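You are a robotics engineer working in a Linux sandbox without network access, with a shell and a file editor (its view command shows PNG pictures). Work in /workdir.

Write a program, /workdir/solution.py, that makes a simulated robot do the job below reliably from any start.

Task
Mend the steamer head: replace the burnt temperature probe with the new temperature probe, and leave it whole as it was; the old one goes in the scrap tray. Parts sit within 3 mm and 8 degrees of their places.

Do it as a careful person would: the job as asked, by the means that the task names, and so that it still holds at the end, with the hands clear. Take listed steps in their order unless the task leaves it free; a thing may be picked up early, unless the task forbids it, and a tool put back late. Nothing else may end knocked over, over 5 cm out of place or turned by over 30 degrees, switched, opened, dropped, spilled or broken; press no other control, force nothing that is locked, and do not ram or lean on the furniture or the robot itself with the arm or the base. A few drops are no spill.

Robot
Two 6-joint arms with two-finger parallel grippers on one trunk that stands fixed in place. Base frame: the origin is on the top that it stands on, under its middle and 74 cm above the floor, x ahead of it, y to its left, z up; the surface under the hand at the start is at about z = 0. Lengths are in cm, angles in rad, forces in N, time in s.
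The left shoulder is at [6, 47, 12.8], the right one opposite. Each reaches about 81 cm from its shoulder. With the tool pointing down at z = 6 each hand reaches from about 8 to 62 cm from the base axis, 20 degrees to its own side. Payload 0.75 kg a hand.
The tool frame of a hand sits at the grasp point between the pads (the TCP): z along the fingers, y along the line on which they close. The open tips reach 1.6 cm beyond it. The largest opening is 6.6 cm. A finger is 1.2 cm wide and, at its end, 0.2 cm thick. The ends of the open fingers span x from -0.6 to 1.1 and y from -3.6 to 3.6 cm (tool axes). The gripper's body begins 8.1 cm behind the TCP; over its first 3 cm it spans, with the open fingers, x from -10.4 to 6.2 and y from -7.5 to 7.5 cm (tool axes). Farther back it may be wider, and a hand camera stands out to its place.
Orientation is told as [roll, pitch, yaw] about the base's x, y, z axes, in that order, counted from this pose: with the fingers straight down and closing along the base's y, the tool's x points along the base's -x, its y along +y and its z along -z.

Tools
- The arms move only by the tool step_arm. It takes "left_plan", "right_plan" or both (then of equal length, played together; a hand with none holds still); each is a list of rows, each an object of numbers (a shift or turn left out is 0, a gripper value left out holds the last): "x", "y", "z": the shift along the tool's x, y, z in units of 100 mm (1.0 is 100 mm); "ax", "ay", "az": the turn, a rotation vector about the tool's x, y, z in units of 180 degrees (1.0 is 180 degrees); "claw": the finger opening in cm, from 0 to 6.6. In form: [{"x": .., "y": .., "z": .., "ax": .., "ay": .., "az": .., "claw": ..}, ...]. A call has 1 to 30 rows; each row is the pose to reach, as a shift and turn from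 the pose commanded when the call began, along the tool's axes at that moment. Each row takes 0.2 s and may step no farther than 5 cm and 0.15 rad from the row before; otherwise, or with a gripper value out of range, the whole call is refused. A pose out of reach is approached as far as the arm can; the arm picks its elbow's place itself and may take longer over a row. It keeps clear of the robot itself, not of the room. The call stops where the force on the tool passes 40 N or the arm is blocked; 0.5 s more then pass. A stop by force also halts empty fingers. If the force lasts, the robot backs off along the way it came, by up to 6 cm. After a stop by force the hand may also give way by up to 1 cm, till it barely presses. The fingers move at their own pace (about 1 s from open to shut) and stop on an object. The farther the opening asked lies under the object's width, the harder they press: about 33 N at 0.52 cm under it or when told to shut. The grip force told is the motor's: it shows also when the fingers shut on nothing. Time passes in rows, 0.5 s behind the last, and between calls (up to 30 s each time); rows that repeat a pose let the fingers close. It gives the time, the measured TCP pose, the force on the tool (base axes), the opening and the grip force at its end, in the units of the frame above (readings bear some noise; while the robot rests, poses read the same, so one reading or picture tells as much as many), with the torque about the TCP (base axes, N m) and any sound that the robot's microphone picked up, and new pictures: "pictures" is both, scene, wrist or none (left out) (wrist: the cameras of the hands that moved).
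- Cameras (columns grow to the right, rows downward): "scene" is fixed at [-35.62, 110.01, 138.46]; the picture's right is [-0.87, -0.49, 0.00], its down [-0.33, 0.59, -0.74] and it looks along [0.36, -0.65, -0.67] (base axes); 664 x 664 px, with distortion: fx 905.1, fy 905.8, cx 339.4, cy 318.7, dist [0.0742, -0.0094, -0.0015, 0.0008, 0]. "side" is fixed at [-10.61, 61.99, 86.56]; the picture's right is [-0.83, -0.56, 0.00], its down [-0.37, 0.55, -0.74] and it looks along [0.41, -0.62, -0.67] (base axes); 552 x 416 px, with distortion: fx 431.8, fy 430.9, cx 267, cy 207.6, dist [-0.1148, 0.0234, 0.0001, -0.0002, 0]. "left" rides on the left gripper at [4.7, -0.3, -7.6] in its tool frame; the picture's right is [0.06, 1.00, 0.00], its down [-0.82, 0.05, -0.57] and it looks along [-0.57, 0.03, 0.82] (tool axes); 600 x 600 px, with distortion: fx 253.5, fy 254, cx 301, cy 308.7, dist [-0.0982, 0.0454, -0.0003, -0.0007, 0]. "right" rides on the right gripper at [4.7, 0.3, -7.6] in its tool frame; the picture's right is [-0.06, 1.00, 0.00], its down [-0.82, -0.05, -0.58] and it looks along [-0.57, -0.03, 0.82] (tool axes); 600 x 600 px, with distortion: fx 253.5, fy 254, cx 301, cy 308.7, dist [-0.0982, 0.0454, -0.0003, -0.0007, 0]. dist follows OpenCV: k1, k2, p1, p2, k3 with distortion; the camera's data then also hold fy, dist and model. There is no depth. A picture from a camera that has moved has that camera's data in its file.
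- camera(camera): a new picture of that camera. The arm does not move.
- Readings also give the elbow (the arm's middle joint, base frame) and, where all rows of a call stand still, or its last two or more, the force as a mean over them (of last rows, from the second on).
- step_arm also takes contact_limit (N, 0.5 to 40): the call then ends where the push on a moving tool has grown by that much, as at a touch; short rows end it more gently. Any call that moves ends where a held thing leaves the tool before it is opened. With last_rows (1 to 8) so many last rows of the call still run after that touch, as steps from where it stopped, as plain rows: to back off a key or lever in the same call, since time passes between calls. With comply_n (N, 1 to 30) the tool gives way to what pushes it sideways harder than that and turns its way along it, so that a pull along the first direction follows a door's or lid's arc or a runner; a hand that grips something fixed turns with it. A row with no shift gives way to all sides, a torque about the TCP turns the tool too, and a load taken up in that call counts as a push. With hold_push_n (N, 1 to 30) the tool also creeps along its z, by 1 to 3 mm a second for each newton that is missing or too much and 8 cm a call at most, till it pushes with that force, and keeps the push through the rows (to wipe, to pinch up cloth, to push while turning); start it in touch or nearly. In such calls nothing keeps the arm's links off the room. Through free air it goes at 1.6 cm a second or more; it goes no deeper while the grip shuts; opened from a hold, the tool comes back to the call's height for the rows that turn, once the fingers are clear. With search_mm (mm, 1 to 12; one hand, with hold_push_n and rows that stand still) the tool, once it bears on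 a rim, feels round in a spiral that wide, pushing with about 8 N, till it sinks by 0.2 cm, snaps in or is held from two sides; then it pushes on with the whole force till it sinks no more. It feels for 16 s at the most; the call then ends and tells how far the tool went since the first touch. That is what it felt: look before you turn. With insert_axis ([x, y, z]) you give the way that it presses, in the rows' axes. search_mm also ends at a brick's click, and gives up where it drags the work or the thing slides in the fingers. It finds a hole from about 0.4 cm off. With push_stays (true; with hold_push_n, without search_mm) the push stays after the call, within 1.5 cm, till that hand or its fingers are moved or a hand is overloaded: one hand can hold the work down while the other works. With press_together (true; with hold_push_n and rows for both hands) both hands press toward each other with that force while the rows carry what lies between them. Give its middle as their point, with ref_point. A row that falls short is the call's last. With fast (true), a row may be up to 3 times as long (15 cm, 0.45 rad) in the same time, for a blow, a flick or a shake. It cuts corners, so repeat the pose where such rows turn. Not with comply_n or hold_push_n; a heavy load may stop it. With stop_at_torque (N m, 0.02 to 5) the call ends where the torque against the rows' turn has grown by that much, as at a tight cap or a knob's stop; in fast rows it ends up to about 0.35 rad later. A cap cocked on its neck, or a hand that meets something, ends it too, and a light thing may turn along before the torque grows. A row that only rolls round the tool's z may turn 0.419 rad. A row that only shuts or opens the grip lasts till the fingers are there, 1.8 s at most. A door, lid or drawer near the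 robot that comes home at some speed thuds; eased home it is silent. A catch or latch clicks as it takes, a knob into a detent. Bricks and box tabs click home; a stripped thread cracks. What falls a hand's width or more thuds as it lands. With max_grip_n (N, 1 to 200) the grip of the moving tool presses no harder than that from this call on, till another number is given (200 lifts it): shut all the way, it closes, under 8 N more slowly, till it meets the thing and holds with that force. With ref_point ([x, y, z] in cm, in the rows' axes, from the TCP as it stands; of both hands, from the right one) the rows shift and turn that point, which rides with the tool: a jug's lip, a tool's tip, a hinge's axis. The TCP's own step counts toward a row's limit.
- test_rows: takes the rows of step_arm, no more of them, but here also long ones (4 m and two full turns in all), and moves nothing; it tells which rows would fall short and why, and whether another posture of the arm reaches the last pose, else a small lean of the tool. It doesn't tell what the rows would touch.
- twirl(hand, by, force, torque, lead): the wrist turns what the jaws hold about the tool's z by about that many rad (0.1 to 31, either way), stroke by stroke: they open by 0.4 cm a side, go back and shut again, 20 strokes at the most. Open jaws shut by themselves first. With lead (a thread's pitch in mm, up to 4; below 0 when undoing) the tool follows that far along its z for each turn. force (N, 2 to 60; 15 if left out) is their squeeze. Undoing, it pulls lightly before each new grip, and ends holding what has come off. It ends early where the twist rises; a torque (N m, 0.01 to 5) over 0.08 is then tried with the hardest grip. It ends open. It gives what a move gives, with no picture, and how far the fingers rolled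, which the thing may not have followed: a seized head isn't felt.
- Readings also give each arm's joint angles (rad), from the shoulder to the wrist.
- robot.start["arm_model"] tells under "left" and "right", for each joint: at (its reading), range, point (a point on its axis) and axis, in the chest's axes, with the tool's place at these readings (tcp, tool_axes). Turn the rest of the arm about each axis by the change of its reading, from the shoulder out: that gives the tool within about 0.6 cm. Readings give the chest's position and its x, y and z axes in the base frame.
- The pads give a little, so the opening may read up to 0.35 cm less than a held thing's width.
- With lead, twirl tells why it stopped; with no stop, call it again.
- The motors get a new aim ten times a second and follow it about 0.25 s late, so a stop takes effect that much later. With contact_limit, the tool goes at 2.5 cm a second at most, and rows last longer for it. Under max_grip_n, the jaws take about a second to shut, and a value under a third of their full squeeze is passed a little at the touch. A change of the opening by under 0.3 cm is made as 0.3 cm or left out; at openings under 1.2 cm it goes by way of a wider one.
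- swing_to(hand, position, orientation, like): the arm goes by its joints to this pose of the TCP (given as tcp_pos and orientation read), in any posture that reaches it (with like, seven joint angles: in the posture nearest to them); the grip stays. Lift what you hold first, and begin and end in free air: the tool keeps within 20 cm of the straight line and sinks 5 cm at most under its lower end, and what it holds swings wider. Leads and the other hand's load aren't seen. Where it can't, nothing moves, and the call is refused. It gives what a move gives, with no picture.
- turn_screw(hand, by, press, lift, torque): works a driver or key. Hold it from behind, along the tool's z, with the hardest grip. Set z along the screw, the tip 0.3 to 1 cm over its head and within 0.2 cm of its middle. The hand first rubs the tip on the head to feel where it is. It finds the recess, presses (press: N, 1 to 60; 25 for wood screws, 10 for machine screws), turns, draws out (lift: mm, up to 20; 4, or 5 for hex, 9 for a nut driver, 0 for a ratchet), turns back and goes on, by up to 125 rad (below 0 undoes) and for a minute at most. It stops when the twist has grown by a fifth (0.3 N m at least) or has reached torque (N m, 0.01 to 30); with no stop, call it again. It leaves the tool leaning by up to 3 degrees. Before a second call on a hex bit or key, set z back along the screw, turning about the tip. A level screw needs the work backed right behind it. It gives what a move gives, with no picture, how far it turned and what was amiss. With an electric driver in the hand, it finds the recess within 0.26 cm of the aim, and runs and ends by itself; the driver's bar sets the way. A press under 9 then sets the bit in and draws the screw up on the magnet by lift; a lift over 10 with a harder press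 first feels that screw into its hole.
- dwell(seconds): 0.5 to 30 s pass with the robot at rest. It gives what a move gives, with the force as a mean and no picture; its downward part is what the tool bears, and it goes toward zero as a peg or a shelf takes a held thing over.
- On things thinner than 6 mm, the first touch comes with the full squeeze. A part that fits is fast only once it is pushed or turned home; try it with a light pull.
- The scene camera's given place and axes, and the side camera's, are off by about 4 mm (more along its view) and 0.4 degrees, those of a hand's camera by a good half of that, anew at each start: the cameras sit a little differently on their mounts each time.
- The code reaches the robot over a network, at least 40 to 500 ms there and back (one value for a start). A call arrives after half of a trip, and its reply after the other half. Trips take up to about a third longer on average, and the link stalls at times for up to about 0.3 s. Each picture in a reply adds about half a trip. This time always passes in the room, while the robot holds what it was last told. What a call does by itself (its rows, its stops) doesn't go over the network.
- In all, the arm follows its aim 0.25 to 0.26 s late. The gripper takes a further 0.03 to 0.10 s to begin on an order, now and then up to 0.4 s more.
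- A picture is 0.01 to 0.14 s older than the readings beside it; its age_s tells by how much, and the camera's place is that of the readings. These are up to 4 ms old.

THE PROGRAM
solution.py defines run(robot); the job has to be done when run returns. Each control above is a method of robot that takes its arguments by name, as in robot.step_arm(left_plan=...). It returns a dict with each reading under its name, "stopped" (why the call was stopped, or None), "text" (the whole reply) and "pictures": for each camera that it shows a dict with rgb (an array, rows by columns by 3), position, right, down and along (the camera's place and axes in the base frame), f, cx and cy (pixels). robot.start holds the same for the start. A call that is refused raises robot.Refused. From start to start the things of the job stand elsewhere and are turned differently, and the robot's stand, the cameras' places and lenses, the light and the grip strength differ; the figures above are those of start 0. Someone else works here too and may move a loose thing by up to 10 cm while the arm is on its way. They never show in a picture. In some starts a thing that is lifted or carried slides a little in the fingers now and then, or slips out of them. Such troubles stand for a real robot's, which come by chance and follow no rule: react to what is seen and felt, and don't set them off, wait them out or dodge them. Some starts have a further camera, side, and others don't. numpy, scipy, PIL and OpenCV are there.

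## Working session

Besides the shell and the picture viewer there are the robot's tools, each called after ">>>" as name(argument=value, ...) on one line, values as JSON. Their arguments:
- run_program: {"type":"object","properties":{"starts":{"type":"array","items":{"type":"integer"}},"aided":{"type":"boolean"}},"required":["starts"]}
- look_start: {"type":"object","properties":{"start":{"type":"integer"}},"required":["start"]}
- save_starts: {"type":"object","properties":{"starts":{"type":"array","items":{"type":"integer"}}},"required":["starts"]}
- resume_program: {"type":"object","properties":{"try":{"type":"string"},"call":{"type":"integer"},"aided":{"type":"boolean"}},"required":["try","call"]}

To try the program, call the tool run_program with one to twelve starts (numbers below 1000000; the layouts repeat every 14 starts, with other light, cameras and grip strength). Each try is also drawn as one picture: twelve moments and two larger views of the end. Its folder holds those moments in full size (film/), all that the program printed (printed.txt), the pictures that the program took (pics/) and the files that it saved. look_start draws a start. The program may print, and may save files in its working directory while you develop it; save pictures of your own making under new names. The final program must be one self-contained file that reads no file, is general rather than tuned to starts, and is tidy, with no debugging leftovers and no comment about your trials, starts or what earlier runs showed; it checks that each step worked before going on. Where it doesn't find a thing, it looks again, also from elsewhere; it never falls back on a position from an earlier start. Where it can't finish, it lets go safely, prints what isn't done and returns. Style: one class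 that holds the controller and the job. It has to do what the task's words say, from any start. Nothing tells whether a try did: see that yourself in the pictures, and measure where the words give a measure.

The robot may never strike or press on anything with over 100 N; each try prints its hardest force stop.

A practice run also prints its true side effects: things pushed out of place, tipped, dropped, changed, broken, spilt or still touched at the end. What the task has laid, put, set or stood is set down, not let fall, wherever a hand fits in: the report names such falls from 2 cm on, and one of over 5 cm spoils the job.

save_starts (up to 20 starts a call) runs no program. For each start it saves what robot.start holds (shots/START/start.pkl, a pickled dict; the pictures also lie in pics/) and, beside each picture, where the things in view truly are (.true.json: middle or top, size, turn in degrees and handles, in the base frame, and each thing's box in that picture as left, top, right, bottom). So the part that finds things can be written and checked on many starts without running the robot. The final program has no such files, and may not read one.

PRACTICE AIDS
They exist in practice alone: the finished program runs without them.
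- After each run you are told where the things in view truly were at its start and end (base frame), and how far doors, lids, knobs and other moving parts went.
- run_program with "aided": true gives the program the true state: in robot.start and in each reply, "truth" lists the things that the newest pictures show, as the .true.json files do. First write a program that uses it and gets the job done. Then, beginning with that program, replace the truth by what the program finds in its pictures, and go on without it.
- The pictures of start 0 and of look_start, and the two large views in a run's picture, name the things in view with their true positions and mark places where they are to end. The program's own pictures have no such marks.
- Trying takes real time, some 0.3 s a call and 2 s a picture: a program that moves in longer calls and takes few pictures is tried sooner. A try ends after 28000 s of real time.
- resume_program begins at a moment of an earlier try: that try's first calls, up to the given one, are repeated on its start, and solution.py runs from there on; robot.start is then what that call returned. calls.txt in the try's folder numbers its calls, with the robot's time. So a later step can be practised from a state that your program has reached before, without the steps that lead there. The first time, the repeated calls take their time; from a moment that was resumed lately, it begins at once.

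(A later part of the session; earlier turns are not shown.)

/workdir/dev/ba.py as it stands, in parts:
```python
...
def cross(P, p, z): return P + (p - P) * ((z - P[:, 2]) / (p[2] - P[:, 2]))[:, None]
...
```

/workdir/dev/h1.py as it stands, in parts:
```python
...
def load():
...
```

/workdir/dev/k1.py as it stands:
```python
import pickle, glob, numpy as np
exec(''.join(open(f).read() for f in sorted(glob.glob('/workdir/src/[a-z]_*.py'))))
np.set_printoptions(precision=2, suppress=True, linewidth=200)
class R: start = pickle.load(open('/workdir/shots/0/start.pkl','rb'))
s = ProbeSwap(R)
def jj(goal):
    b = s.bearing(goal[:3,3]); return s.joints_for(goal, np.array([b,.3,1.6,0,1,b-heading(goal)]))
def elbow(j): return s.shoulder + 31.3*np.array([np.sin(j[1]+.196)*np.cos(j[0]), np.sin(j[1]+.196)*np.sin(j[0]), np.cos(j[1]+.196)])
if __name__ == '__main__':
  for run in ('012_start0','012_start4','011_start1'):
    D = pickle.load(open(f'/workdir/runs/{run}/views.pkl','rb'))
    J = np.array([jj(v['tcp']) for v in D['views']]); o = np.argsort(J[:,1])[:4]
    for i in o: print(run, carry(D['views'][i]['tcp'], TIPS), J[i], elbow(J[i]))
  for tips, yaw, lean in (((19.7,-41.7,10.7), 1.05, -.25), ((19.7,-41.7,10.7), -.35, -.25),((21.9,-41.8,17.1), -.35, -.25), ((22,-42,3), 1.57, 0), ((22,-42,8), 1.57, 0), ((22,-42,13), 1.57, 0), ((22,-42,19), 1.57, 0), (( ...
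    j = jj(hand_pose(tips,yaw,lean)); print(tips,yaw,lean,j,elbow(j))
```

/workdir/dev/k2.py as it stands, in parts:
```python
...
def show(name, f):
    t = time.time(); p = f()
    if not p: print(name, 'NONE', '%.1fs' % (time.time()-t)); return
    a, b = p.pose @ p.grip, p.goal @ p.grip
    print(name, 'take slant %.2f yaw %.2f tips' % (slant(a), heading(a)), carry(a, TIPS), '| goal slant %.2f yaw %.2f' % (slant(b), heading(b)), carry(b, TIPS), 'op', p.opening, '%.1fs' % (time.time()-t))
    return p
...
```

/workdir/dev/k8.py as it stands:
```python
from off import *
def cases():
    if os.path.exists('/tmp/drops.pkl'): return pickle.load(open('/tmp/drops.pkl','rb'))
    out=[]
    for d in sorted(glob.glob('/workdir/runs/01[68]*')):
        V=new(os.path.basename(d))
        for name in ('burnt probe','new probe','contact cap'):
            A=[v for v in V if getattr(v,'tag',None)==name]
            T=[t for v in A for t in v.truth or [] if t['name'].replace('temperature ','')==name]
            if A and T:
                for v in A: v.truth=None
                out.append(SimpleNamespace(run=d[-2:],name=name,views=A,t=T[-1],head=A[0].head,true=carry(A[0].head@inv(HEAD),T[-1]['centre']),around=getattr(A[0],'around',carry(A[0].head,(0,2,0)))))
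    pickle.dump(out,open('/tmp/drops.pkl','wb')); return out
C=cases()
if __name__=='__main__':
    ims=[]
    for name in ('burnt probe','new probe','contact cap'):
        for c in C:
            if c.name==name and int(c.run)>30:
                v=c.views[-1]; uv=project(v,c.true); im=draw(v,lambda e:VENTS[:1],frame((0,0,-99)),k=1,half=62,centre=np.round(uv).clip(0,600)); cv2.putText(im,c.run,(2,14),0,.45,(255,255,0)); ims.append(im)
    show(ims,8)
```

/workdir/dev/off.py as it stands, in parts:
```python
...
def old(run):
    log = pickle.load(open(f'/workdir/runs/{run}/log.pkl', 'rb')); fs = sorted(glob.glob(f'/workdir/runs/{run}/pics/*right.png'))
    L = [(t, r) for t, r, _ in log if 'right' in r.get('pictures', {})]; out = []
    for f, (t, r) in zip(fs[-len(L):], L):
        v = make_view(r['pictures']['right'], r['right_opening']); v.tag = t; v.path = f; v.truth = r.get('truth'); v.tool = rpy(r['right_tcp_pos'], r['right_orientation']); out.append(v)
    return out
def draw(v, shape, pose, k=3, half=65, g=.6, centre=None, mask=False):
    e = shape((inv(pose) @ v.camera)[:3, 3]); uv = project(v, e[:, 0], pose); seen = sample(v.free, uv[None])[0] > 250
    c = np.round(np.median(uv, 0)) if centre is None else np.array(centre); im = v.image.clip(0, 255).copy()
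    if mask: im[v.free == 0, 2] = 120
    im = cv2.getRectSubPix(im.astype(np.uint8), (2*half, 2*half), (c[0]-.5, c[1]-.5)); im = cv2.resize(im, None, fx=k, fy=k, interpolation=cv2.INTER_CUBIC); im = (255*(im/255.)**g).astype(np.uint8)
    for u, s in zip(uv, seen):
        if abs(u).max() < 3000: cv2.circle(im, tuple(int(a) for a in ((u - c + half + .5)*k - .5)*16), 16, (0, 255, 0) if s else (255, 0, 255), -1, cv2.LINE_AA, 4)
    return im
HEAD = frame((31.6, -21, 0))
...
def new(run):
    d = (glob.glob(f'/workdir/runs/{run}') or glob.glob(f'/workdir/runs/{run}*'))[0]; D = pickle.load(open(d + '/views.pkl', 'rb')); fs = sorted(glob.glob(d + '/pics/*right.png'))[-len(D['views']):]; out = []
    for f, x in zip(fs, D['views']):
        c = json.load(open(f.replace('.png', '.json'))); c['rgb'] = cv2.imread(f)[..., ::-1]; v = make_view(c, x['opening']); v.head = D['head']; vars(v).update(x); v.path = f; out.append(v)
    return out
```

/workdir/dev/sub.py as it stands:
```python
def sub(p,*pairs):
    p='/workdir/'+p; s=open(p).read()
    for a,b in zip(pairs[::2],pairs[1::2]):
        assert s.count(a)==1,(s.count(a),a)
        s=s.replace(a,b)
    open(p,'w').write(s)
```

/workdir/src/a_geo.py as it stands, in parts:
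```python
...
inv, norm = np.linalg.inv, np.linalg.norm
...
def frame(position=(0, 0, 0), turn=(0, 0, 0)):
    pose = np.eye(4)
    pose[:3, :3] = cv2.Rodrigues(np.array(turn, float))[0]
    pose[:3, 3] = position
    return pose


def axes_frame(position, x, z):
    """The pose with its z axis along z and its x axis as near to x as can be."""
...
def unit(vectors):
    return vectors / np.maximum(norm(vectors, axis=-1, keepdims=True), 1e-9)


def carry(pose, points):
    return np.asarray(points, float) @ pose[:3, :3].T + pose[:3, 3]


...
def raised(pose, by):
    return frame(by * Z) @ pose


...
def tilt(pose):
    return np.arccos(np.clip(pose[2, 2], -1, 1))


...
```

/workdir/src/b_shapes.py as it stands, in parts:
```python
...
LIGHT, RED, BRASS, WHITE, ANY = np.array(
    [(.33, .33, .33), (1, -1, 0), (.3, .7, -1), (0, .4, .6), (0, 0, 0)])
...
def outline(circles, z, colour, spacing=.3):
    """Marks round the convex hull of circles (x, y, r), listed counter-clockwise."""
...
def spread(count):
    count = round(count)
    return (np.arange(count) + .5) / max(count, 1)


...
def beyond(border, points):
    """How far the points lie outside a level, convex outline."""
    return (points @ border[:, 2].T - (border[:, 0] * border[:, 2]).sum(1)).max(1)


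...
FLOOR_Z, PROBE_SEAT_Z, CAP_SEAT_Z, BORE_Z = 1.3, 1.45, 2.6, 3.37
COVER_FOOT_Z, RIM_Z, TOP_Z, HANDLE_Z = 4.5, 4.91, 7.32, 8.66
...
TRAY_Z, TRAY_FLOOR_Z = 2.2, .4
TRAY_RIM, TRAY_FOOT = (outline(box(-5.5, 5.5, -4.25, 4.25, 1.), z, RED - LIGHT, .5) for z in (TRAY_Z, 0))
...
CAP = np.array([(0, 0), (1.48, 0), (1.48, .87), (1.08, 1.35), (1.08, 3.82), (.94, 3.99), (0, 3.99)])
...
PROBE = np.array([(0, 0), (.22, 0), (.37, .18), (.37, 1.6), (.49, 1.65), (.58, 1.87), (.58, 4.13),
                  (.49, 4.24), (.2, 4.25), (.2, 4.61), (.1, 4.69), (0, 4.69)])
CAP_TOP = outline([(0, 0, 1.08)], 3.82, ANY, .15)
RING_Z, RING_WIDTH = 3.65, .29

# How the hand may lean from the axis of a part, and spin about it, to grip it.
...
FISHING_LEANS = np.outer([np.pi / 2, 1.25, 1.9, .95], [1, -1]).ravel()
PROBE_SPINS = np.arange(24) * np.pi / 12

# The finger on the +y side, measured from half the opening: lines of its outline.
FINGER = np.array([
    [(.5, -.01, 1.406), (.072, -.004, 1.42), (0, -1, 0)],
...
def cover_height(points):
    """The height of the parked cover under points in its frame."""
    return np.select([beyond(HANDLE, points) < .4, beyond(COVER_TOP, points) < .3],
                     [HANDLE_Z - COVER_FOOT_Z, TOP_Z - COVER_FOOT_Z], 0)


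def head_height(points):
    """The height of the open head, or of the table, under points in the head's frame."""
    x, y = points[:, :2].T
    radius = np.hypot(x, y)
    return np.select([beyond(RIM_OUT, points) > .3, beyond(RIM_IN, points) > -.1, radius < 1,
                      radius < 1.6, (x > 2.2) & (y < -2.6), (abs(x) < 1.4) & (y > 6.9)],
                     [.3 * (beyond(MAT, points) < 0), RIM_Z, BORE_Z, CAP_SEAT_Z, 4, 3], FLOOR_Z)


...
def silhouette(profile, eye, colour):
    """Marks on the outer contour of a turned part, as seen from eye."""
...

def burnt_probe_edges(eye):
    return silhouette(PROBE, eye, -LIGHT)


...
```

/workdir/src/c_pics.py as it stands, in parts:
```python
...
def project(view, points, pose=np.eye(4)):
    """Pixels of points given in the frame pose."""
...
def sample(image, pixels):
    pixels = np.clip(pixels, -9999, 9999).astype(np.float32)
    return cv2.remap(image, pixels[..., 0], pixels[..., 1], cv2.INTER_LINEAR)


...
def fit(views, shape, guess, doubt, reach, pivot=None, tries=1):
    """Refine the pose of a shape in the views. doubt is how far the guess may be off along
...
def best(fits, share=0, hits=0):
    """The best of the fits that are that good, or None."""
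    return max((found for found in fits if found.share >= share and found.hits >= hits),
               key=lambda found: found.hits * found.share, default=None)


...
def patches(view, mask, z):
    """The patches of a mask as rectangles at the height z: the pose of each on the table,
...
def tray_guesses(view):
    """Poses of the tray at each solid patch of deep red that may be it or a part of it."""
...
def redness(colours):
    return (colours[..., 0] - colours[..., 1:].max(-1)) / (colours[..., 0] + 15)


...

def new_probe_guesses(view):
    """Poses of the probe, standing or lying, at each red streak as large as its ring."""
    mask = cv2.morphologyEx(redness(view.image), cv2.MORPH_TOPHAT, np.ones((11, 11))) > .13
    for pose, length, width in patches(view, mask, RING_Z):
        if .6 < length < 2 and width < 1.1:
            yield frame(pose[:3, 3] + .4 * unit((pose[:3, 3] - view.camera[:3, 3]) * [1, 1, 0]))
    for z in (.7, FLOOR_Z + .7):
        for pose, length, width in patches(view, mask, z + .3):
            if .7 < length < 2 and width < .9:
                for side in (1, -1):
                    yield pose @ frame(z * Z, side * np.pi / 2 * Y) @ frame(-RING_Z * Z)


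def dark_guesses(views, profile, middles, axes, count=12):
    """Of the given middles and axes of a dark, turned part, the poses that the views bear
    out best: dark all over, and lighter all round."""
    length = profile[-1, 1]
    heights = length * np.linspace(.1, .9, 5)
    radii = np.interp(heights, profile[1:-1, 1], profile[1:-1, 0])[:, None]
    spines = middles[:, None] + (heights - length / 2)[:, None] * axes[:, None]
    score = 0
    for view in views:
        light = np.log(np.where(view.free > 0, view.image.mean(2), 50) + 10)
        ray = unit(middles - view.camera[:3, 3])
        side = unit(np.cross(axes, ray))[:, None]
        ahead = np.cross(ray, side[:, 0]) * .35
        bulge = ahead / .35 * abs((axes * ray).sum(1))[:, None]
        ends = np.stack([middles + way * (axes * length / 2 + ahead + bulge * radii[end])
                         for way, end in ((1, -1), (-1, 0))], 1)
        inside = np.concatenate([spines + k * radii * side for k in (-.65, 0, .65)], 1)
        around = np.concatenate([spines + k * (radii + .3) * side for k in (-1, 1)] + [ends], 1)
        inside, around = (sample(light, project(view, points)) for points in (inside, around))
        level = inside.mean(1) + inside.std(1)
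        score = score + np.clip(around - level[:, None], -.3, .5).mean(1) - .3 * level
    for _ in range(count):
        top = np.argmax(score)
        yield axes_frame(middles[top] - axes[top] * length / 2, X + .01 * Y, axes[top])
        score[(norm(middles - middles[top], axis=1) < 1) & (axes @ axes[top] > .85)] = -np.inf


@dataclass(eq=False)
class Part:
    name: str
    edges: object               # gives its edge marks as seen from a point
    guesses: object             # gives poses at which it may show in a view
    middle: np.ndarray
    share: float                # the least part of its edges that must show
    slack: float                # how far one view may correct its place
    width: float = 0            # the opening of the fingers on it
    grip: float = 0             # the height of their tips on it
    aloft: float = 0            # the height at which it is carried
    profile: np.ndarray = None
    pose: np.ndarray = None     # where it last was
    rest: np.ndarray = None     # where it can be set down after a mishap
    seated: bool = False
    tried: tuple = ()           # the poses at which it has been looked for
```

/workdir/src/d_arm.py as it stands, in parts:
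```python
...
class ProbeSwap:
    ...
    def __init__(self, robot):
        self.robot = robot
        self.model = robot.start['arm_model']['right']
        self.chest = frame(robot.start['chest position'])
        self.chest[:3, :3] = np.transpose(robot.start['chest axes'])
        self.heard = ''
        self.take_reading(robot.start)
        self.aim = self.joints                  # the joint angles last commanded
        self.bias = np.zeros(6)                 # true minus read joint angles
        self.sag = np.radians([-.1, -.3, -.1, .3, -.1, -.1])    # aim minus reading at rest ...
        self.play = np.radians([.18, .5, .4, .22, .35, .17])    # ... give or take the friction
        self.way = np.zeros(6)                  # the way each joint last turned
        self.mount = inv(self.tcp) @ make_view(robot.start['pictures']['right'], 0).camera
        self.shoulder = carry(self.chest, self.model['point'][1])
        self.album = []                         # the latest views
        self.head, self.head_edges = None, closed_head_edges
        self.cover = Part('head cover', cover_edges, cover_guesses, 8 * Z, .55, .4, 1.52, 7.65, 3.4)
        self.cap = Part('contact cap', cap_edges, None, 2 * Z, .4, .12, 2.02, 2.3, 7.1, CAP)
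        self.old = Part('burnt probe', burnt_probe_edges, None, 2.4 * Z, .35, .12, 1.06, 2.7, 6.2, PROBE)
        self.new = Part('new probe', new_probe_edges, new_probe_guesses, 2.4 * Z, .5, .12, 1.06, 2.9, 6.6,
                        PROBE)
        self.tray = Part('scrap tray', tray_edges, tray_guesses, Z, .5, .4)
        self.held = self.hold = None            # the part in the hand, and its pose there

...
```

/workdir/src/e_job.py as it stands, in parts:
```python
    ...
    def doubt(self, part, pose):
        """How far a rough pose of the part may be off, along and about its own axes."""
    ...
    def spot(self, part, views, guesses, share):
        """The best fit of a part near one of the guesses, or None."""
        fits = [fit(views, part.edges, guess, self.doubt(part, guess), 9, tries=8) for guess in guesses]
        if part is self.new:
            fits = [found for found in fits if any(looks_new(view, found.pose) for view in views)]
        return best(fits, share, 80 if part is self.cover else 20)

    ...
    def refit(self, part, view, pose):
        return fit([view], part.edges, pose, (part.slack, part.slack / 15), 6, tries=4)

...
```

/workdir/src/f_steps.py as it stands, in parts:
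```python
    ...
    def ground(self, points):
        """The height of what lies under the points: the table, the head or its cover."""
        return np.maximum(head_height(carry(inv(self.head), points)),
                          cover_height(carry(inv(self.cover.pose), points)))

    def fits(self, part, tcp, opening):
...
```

View /workdir/start0/pics/000_side.png

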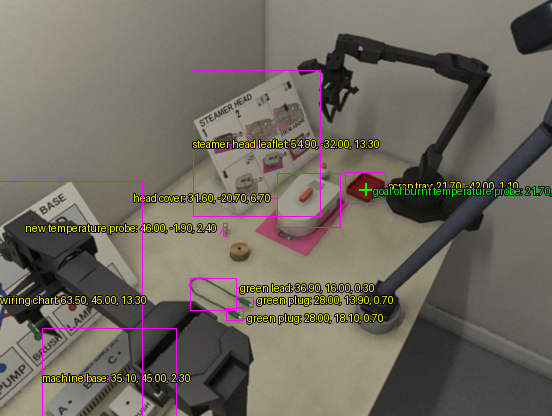

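```bash
cd /workdir && cp -r src /tmp/src_before_search && python3 - <<'EOF'
import sys; sys.path.insert(0,'dev')
from sub import sub
p='/workdir/src/c_pics.py'; s=open(p).read()
a=s.index('def new_probe_guesses'); b=s.index('@dataclass')
s=s[:a]+'''def new_probe_guesses(view):
    """Poses of the probe, standing or lying, at each red streak as large as its ring."""
    mask = cv2.morphologyEx(redness(view.image), cv2.MORPH_TOPHAT, np.ones((11, 11))) > .13
    for level in (0, FLOOR_Z, TOP_Z - COVER_FOOT_Z):
        for pose, length, width in patches(view, mask, level + RING_Z):
            if .6 < length < 2 and width < 1.1:
                away = unit((pose[:3, 3] - view.camera[:3, 3]) * [1, 1, 0])
                yield frame(pose[:3, 3] + .4 * away + level * Z)
        for pose, length, width in patches(view, mask, level + 1):
            if .7 < length < 2 and width < .9:
                for side in (1, -1):
                    yield pose @ frame((level + .7) * Z, side * np.pi / 2 * Y) @ frame(-RING_Z * Z)


def likeness(view, light, spines, radii, tint):
    """How plainly a dark, turned part shows along each of many parallel spines: darker than
    all round it, even, and of its own tint. light is the logarithm of the picture."""
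    axis, ray = unit(spines[0, 1] - spines[0, 0]), unit(spines[:, 3:4] - view.camera[:3, 3])
    side = unit(np.cross(axis, ray))
    ends = np.cross(ray, side) * [[-1], [1]]
    flanks = side.repeat(len(radii), 1)
    outward = np.concatenate([flanks, -flanks, ends], 1)
    border = np.concatenate([spines + radii * side, spines - radii * side, spines[:, [0, -1]]
                             + ends * abs(ray @ axis)[..., None] * radii[[0, -1]]], 1)
    inside, outside = (sample(light, project(view, border + by * outward)).mean(2) for by in (-.25, .25))
    body = sample(light, project(view, spines[:, 2:5] + .7 * radii[2:5] * np.cross(axis, side)))
    stain = np.median(np.maximum(abs(np.diff(body) + tint) - .1, 0).sum(2), 1)
    score = np.clip(outside - inside, -.2, .4).mean(1) - .3 * inside.std(1) - stain
    return np.nan_to_num(np.maximum(score, -.1))


def dark_guesses(views, part, place, ground):
    """Try a dark, turned part in all poses on the ground around a place, and give those that
    the views bear out best."""
    heights = np.linspace(.05, .95, 6) * part.profile[-1, 1]
    radii = np.interp(heights, part.profile[1:-1, 1], part.profile[1:-1, 0])[:, None]
    steps = np.arange(-11, 11, .15)
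    grid = np.stack(np.broadcast_arrays(steps, steps[:, None], 0), -1) + place * [1, 1, 0]
    relief = ground(grid.reshape(-1, 3)).reshape(grid.shape[:2]).astype(np.float32)
    middles = grid[20:-20:2, 20:-20:2]
    lights = [np.log(np.where(view.free[..., None], view.image + 10, np.nan)) for view in views]
    found = []
    for axis in FALLEN_AXES:
        spines = middles.reshape(-1, 1, 3) + np.outer(heights - heights.mean(), axis)
        rises = sample(relief, (spines - grid[0, 0])[..., :2] / .15) - spines[..., 2] + radii.T * norm(axis[:2])
        spines[..., 2] += rises.max(1)[:, None]
        scores = [likeness(view, light, spines, radii, part.tint).reshape(middles.shape[:2])
                  for view, light in zip(views, lights)]
        scores = sum(score + cv2.dilate(score, None) for score in scores).ravel()
        if part.profile is PROBE and axis[2] < 1:  # unless it stands, it is borne at both ends
            scores -= abs(rises[:, :3].max(1) - rises[:, 3:].max(1)) > .5
        found += [(scores[i], spines[i].mean(0), axis) for i in np.argsort(-scores)[:10]]
    found.sort(key=lambda item: -item[0])
    for _ in range(14):
        _, middle, axis = found[0]
        yield axes_frame(middle - heights.mean() * axis, np.cross(Z + .3 * Y, axis), axis)
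        found = [item for item in found if norm(item[1] - middle) > .8 or item[2] @ axis < .85]


'''+s[b:]
open(p,'w').write(s)
sub('src/c_pics.py', "    guesses: object             # gives poses at which it may show in a view\n", "",
"    profile: np.ndarray = None\n", """    profile: np.ndarray = None
    guesses: object = None      # gives poses at which it may show in a view, by its colour
    tint: tuple = None          # for dark parts: the logarithms of red / green and green / blue
    home: np.ndarray = None     # where it sits in the head
""")
sub('src/b_shapes.py', "PROBE_SPINS = np.arange(24) * np.pi / 12\n", """PROBE_SPINS = np.arange(24) * np.pi / 12
FALLEN_AXES = [frame(turn=2 * np.pi * part * Z)[:3, :3] @ (np.sin(angle), 0, np.cos(angle))
               for angle in (0, .3, .6, .9, 1.2, np.pi / 2, 1.72) for part in spread(1 + 23 * np.sin(angle))]
""")
p='/workdir/src/d_arm.py'; s=open(p).read()
a=s.index("        self.cover = Part("); b=s.index("        self.held = self.hold = None")
s=s[:a]+'''        self.cover = Part('head cover', cover_edges, 8 * Z, share=.55, slack=.4, width=1.52,
                          grip=7.65, aloft=3.4, guesses=cover_guesses)
        self.cap = Part('contact cap', cap_edges, 2 * Z, share=.42, slack=.12, width=2.02,
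                        grip=2.3, aloft=7.1, profile=CAP, tint=(.12, .13))
        self.old = Part('burnt probe', burnt_probe_edges, 2.4 * Z, share=.5, slack=.12, width=1.06,
                        grip=2.7, aloft=6.2, profile=PROBE, tint=(.3, .24))
        self.new = Part('new probe', new_probe_edges, 2.4 * Z, share=.5, slack=.12, width=1.06,
                        grip=2.9, aloft=6.6, profile=PROBE, guesses=new_probe_guesses)
        self.tray = Part('scrap tray', tray_edges, Z, share=.5, slack=.4, guesses=tray_guesses)
'''+s[b:]
open(p,'w').write(s)
EOF
cd dev; cat > r7.py <<'EOF'
from k8 import *
import k1, time
from multiprocessing import Pool
s=k1.s
def job(i):
    c=C[i]; s.head=c.head; s.cover.pose=c.head@frame((-16.6,2,-COVER_FOOT_Z)); part={'burnt probe':s.old,'new probe':s.new,'contact cap':s.cap}[c.name]
    out='%s %-5s %3d'%(c.run,c.name[:5],c.t['tilt']); V=[c.views[0],c.views[-1]]; t=time.time()
    G=list(k1.dark_guesses(V,part,c.around,s.ground)); mid=(0,.2,2) if part is s.cap else (0,0,2.35); t1=time.time()-t
    F=[fit(V,part.edges,g,s.doubt(part,g),9,tries=8) for g in G]
    for k,f in enumerate(F): f.k=k; f.err=norm(carry(f.pose,mid)-c.true)
    T=[f for f in F if f.err<1.3]; W=[f for f in F if f.err>2]; key=lambda f:f.share*f.hits
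    def fm(L):
        if not L: return ' '*17+'-'+' '*20
        f=max(L,key=key); return '#%2d %3.0f j %.2f sh %.2f %.2f e %4.1f t%3.0f'%(min(g.k for g in L if key(g)>.85*key(f)),key(f),f.share,*[s.refit(part,v,f.pose).share for v in V],f.err,np.degrees(tilt(f.pose)))
    return out+' | '+fm(T)+' X '+fm(W)+' %.0f %.0fs'%(t1,time.time()-t)
if __name__=='__main__':
    with Pool(2) as P:
        for l in sorted(P.map(job,[i for i,c in enumerate(C) if c.name in sys.argv[1]]),key=lambda l:l[3:8]): print(l)
EOF
python3 r7.py "burnt probe,contact cap"
```

```text
22 burnt   0 | # 0  77 j 0.92 sh 0.96 0.90 e  0.1 t  0 X # 1  27 j 0.46 sh 0.47 0.43 e 10.2 t 84 2 8s
38 burnt   0 | # 0  69 j 0.87 sh 0.81 0.93 e  0.1 t  0 X # 3  25 j 0.49 sh 0.53 0.50 e  8.4 t 49 2 8s
39 burnt  90 | # 0  33 j 0.50 sh 0.62 0.58 e  0.4 t101 X # 3  25 j 0.44 sh 0.54 0.38 e  6.1 t 89 2 8s
40 burnt  90 | # 4  32 j 0.50 sh 0.53 0.67 e  0.7 t 98 X # 6  25 j 0.44 sh 0.58 0.31 e  4.9 t105 2 8s
41 burnt   0 | # 0   8 j 0.30 sh 0.39 0.26 e  0.7 t  0 X # 6  26 j 0.45 sh 0.49 0.48 e  3.5 t 92 2 7s
42 burnt  90 | # 0  89 j 0.83 sh 0.82 0.84 e  0.1 t 90 X # 7  34 j 0.52 sh 0.56 0.47 e 11.4 t100 2 8s
43 burnt  90 | # 0  49 j 0.62 sh 0.75 0.58 e  0.5 t 95 X # 3  29 j 0.47 sh 0.48 0.44 e  4.1 t104 2 7s
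44 burnt  90 |                  -                     X # 2  33 j 0.51 sh 0.55 0.50 e 22.1 t107 2 7s
45 burnt   0 | # 0  45 j 0.70 sh 0.68 0.77 e  0.5 t  1 X # 1  30 j 0.48 sh 0.51 0.47 e  8.8 t 99 2 7s
21 conta  98 | # 1  68 j 0.55 sh 0.56 0.54 e  0.2 t 94 X # 0  18 j 0.28 sh 0.30 0.31 e  5.0 t 36 2 10s
22 conta  58 | # 4 109 j 0.66 sh 0.68 0.71 e  0.1 t 58 X # 0  20 j 0.29 sh 0.32 0.30 e  7.0 t 69 2 10s
23 conta   6 | # 0 104 j 0.69 sh 0.71 0.76 e  0.1 t  6 X # 3  19 j 0.34 sh 0.34 0.38 e  7.2 t 51 2 10s
24 conta   6 | # 0  85 j 0.62 sh 0.59 0.75 e  0.1 t  1 X #11  24 j 0.33 sh 0.29 0.36 e  8.1 t 75 2 10s
25 conta   5 | # 0  89 j 0.63 sh 0.58 0.73 e  0.2 t  1 X #10  26 j 0.34 sh 0.34 0.34 e  7.9 t 67 2 10s
26 conta   6 | # 0  99 j 0.67 sh 0.64 0.79 e  0.1 t  1 X # 5  19 j 0.30 sh 0.28 0.33 e  7.8 t 50 2 9s
38 conta  98 | # 0 101 j 0.71 sh 0.70 0.78 e  0.4 t 96 X #10  11 j 0.22 sh 0.25 0.22 e  5.1 t 32 2 9s
39 conta  98 | # 4  66 j 0.57 sh 0.66 0.56 e  0.4 t 96 X # 2  23 j 0.29 sh 0.33 0.29 e  5.0 t 45 2 11s
40 conta  61 | # 2  95 j 0.61 sh 0.69 0.65 e  0.1 t 60 X #11  21 j 0.30 sh 0.31 0.31 e  2.0 t 38 2 12s
41 conta  61 | # 0 131 j 0.72 sh 0.78 0.70 e  0.2 t 61 X #12  29 j 0.32 sh 0.35 0.37 e  6.1 t 77 2 12s
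42 conta  50 | # 1 111 j 0.67 sh 0.66 0.71 e  0.2 t 49 X # 3  17 j 0.28 sh 0.29 0.33 e  5.6 t 41 2 10s
43 conta  98 | # 0 104 j 0.72 sh 0.71 0.75 e  0.3 t 96 X # 2  18 j 0.30 sh 0.34 0.28 e  4.8 t 36 2 10s
44 conta  98 | # 2 106 j 0.72 sh 0.72 0.78 e  0.3 t 96 X # 7  22 j 0.29 sh 0.29 0.30 e  4.6 t 73 1 8s
45 conta  98 | # 2  77 j 0.62 sh 0.70 0.59 e  0.2 t 97 X # 1  17 j 0.28 sh 0.28 0.31 e  5.5 t 41 2 9s
```

```bash
cd /workdir/dev; cat > r8.py <<'EOF'
from k8 import *
import k1
s=k1.s; ims=[]; P=[]
for c in C:
    if c.name!='burnt probe' or c.run not in ('39','40','41','42','43'): continue
    s.head=c.head; s.cover.pose=c.head@frame((-16.6,2,-COVER_FOOT_Z)); V=[c.views[0],c.views[-1]]; print(c.run,c.t['centre'],c.t['tilt'])
    G=[g for g in k1.dark_guesses(V,s.old,c.around,s.ground) if norm(carry(g,2.35*Z)-c.true)<2.5]
    f=best(fit(V,s.old.edges,g,s.doubt(s.old,g),9,tries=8) for g in G)
    for v in V:
        r=s.refit(s.old,v,f.pose); ims.append(draw(v,s.old.edges,r.pose,k=2.2,half=45))
        facing=.58*unit(carry(inv(r.pose),v.camera[:3,3])*[1,1,0]); hs=np.arange(2.6,4.4,.1)
        col=sample(v.image,project(v,np.outer(hs,Z)+facing,r.pose)[None])[0]
        if c.run!='41': print(np.round(col[:,0]-col[:,1]).astype(int),np.round(col.mean(1)).astype(int)[::3])
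show(ims,5)
EOF
python3 r8.py
```

```text
39 [28.8, -36.7, 0.6] 90
[ 4  6 10 15 17 18 18 18 18 19 18 18 17 16 15 15 13 11] [32 48 49 50 47 36]
[ 3  3  7 13 19 20 19 19 19 19 18 19 19 16 14 14 14 13] [37 46 49 54 48 38]
40 [30.1, -36.1, 0.6] 90
[ 8  8  8 10 18 26 27 27 27 28 28 28 28 27 26 26 23 21] [31 32 53 52 53 52]
[ 8  9 11 15 21 24 25 26 26 26 26 25 25 25 25 23 20 19] [31 38 51 50 50 51]
41 [24.1, -37.2, 2.8] 0
42 [27.0, -25.4, 1.9] 90
[ 7  6  5  8 12 18 20 22 22 21 22 23 23 22 20 19 19 18] [40 41 59 58 61 60]
[10  9  9 10 13 17 21 23 24 25 25 25 25 25 25 24 21 17] [43 44 63 66 67 66]
43 [31.3, -36.3, 0.6] 90
[ 3  4  7 12 17 19 20 20 20 20 20 19 19 19 18 16 14 12] [38 44 56 55 54 50]
[ 4  4  5  9 14 17 17 18 17 18 18 17 17 16 15 14 14 12] [32 35 48 47 46 45]
```

View /tmp/m.png

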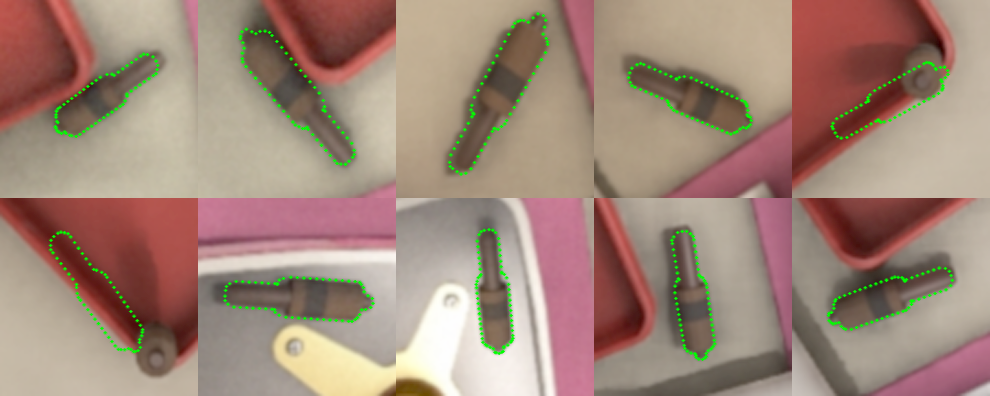

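```bash
cd /workdir/dev; sed -i 's/hs=np.arange(2.6,4.4,.1)/hs=np.arange(1.8,3.4,.1)/' r8.py; python3 r8.py | grep -v "^[34]"; python3 - <<'EOF'
from k8 import *
import k1
s=k1.s
for run in ('017_start28','017_start30','017_start33','017_start36'):
    L=open('/workdir/runs/'+run+'/log.txt').read().splitlines(); V=new(run)
    for n in [int(l.split()[0]) for l in L if 'confirm burnt probe ok' in l][:1]:
        for v in [v for v in V if v.n<=n][-2:]:
            r=fit([v],burnt_probe_edges,raised(v.head,PROBE_SEAT_Z),(.12,.008),6,tries=2)
            facing=.58*unit(carry(inv(r.pose),v.camera[:3,3])*[1,1,0]); hs=np.arange(1.8,3.4,.1)
            col=sample(v.image,project(v,np.outer(hs,Z)+facing,r.pose)[None])[0]; print(run[-2:],np.round(col[:,0]-col[:,1]).astype(int),np.round(col.mean(1)).astype(int)[::2])
EOF
```

```text
[18 16 13  9  5  3  3  4  4  6 10 15 17 18 18 18] [51 39 32 36 49 51]
[21 20 19 15 10  6  4  4  3  3  7 13 19 20 19 19] [55 50 38 34 51 51]
[18 21 26 28 26 20 12  8  8  8  8 10 18 26 27 27] [38 54 34 32 42 53]
[21 24 25 24 21 15 10  8  8  9 11 15 21 24 25 26] [41 51 32 31 46 51]
[14 14 18 19 19 19 13  8  7  6  5  8 12 18 20 22] [62 55 44 39 45 60]
[18 19 21 24 24 22 16 12 10  9  9 10 13 17 21 23] [63 63 53 45 46 66]
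[20 22 23 20 14  8  5  4  3  4  7 12 17 19 20 20] [52 57 38 38 53 56]
[19 20 20 18 15 10  6  4  4  4  5  9 14 17 17 18] [48 50 31 32 44 47]
28 [21 19 16 13 10  8  6  4  3  2  2  4  8 10 12 13] [40 28 15 13 11 13 17 24]
28 [17 16 15 13 11 10  9  9  9 10 11 13 15 16 16 15] [26 16 13 12 14 17 24 25]
30 [20 18 15 12 10  7  5  4  4  4  4  5  6  8 10 10] [39 26 14  8  7  9 13 20]
30 [15 14 13 13 12 12 12 11 11 11 12 13 15 15 15 15] [19 14 12 11 13 15 18 19]
33 [23 20 17 13  9  6  4  3  2  3  3  5  7  9 10 11] [51 31 20 16 15 17 23 29]
33 [16 15 14 13 12 11 10 10 10 10 11 12 14 16 17 16] [29 19 18 16 17 19 25 27]
36 [21 19 16 12  9  6  4  3  3  3  3  4  6  8  9 10] [45 31 14 11 10 12 17 22]
36 [16 15 14 13 12 12 11 11 12 12 13 14 16 17 17 18] [22 16 15 14 16 19 23 24]
```

```bash
cd /workdir && python3 - <<'EOF'
import sys; sys.path.insert(0,'dev')
from sub import sub
p='/workdir/src/b_shapes.py'; s=open(p).read()
a=s.index('def burnt_probe_edges')
s=s[:a]+'''def band_edges(eye, heights, colour):
    found = []
    for way, z in zip((-Z, Z), heights):
        ring = outline([(0, 0, .6)], z, colour, .12)
        ring = ring[(unit(eye - ring[:, 0]) * ring[:, 2]).sum(1) > .15]
        ring[:, 2] = way
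        found.append(ring)
    return np.concatenate(found)


def burnt_probe_edges(eye):
    return np.concatenate([silhouette(PROBE, eye, -LIGHT), band_edges(eye, SCORCH, -RED - LIGHT)])


def new_probe_edges(eye):
    return np.concatenate([silhouette(PROBE, eye, ANY), band_edges(eye, RING, RED)])


'''
open(p,'w').write(s)
sub('src/b_shapes.py', "RING_Z, RING_WIDTH = 3.65, .29\n", "RING, SCORCH = (3.505, 3.795), (2.3, 2.95)  # the red band on the new probe, the grey one on the old\nRING_Z = np.mean(RING)\n",
"def head_height(points):", '''def tray_height(points):
    outside = beyond(TRAY_RIM, points)
    return np.select([outside > 0, outside > -.4], [0, TRAY_Z], TRAY_FLOOR_Z)


def head_height(points):''')
sub('src/e_job.py', '''        """The height of what lies under the points: the table, the head or its cover."""
        return np.maximum(head_height(carry(inv(self.head), points)),
                          cover_height(carry(inv(self.cover.pose), points)))
''','''        """The height of what lies under the points: the table, the head, its cover or the tray."""
        things = (head_height, self.head), (cover_height, self.cover.pose), (tray_height, self.tray.pose)
        return np.max([height(carry(inv(pose), points)) for height, pose in things if pose is not None], 0)
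''')
sub('dev/r7.py', "    out='%s %-5s", "    s.tray.pose=None\n    if c.run=='41': s.tray.pose=pickle.load(open('/tmp/tray41.pkl','rb'))\n    out='%s %-5s")
EOF
cd dev; python3 - <<'EOF'
from k8 import *
import k1
s=k1.s
c=[c for c in C if c.run=='41' and c.name[0]=='b'][0]; s.head=c.head
f=s.spot(s.tray,[c.views[0]],tray_guesses(c.views[0]),.4); print(f.share,f.pose[:3,3]); pickle.dump(f.pose,open('/tmp/tray41.pkl','wb'))
for run in sorted(glob.glob('/workdir/runs/017*')):
    L=open(run+'/log.txt').read().splitlines(); V=new(os.path.basename(run)); out=[]
    for l in [l for l in L if 'confirm burnt probe ok' in l]:
        n=int(l.split()[0]); W=[v for v in V if v.n<=n][-2:]; p=np.array(l.split('] [')[1].split(']')[0].split(),float)
        hint=W[0].head@inv(HEAD)@frame(p-2.35*Z); r=fit(W,burnt_probe_edges,hint,s.doubt(s.old,hint),9,tries=8)
        out+=[round(s.refit(s.old,v,r.pose).share,2) for v in W]
    print(run[-2:],np.array(out),end=' | ')
EOF
echo; python3 r7.py "burnt probe"
```

```text
0.9371147266835308 [ 21.99 -42.1   -0.01]
18 [0.6  0.49 0.68 0.76] | 27 [] | 28 [0.62 0.53 0.75 0.78] | 29 [0.66 0.52 0.65 0.71] | 30 [0.6  0.45 0.63 0.72] | 31 [0.62 0.55 0.69 0.74] | 32 [0.61 0.52 0.69 0.68] | 33 [0.61 0.59 0.66 0.71] | 34 [0.6  0.55 0.69 0.76] | 35 [0.64 0.53 0.73 0.75] | 36 [0.6  0.54 0.66 0.76] | 37 [0.6  0.51 0.7  0.76] | 
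22 burnt   0 | # 0  75 j 0.79 sh 0.82 0.78 e  0.1 t  0 X # 3  21 j 0.46 sh 0.69 0.47 e 11.0 t 94 2 8s
38 burnt   0 | # 0  68 j 0.85 sh 0.81 0.89 e  0.1 t  0 X # 5  26 j 0.44 sh 0.44 0.43 e  8.5 t 44 2 8s
39 burnt  90 | # 0  47 j 0.51 sh 0.62 0.58 e  0.4 t 94 X # 3  23 j 0.36 sh 0.43 0.33 e  6.0 t 89 2 9s
40 burnt  90 | # 2  76 j 0.64 sh 0.64 0.69 e  0.5 t 92 X # 6  25 j 0.37 sh 0.44 0.37 e  5.0 t 93 2 8s
41 burnt   0 | # 0  10 j 0.31 sh 0.36 0.39 e  0.8 t  1 X # 1  29 j 0.40 sh 0.45 0.39 e  3.3 t 94 2 7s
42 burnt  90 | # 0 108 j 0.76 sh 0.77 0.76 e  0.1 t 93 X # 9  36 j 0.44 sh 0.47 0.47 e 11.1 t 98 2 9s
43 burnt  90 | # 0  85 j 0.68 sh 0.74 0.67 e  0.5 t 93 X # 3  30 j 0.40 sh 0.35 0.49 e  3.7 t101 2 9s
44 burnt  90 |                  -                     X # 0  33 j 0.43 sh 0.47 0.48 e 22.0 t105 2 8s
45 burnt   0 | # 0  44 j 0.69 sh 0.64 0.77 e  0.5 t  1 X # 1  27 j 0.38 sh 0.37 0.38 e  8.7 t 98 2 9sTraceback (most recent call last):
  File "<stdin>", line 32, in <module>
  File "/workdir/dev/sub.py", line 4, in sub
    assert s.count(a)==1,(s.count(a),a)
           ^^^^^^^^^^^^^
AssertionError: (0, '        """The height of what lies under the points: the table, the head or its cover."""\n        return np.maximum(head_height(carry(inv(self.head), points)),\n                          cover_height(carry(inv(self.cover.pose), points)))\n')
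```

```bash
cd /workdir && grep -n -A3 "def ground" src/e_job.py | cat -A | cut -c1-120; grep -n "def tray_height" src/*.py
```

```text
src/b_shapes.py:142:def tray_height(points):
```

```bash
cd /workdir && grep -n "def ground" src/*; grep -n "# ----" src/*.py; sed -n 1,12p src/f_steps.py | cat -A | cut -c1-130
```

```text
src/f_steps.py:3:    def ground(self, points):
src/a_geo.py:22:# ---------------------------------------------------------------- poses
src/b_shapes.py:1:# ---------------------------------------------------------------- shapes
src/c_pics.py:1:# ---------------------------------------------------------------- pictures
src/d_arm.py:1:# ---------------------------------------------------------------- the robot and its job
src/d_arm.py:38:    # ---- the arm
src/d_arm.py:185:    # ---- the camera
src/e_job.py:1:    # ---- finding things
src/f_steps.py:1:    # ---- handling
src/f_steps.py:178:    # ---- the steps: each looks, and gives True if it sees its work done; else it acts
    # ---- handling$
$
    def ground(self, points):$
        """The height of what lies under the points: the table, the head or its cover."""$
        return np.maximum(head_height(carry(inv(self.head), points)),$
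                          cover_height(carry(inv(self.cover.pose), points)))$
$
    def fits(self, part, tcp, opening):$
        """Whether the hand has room at a pose beside the other parts, and the arm reaches it."""$
        points = carry(tcp, hand_points(opening))$
        if part is not self.cover and (points[:, 2] < self.ground(points) - .2).any():$
            return False$
```

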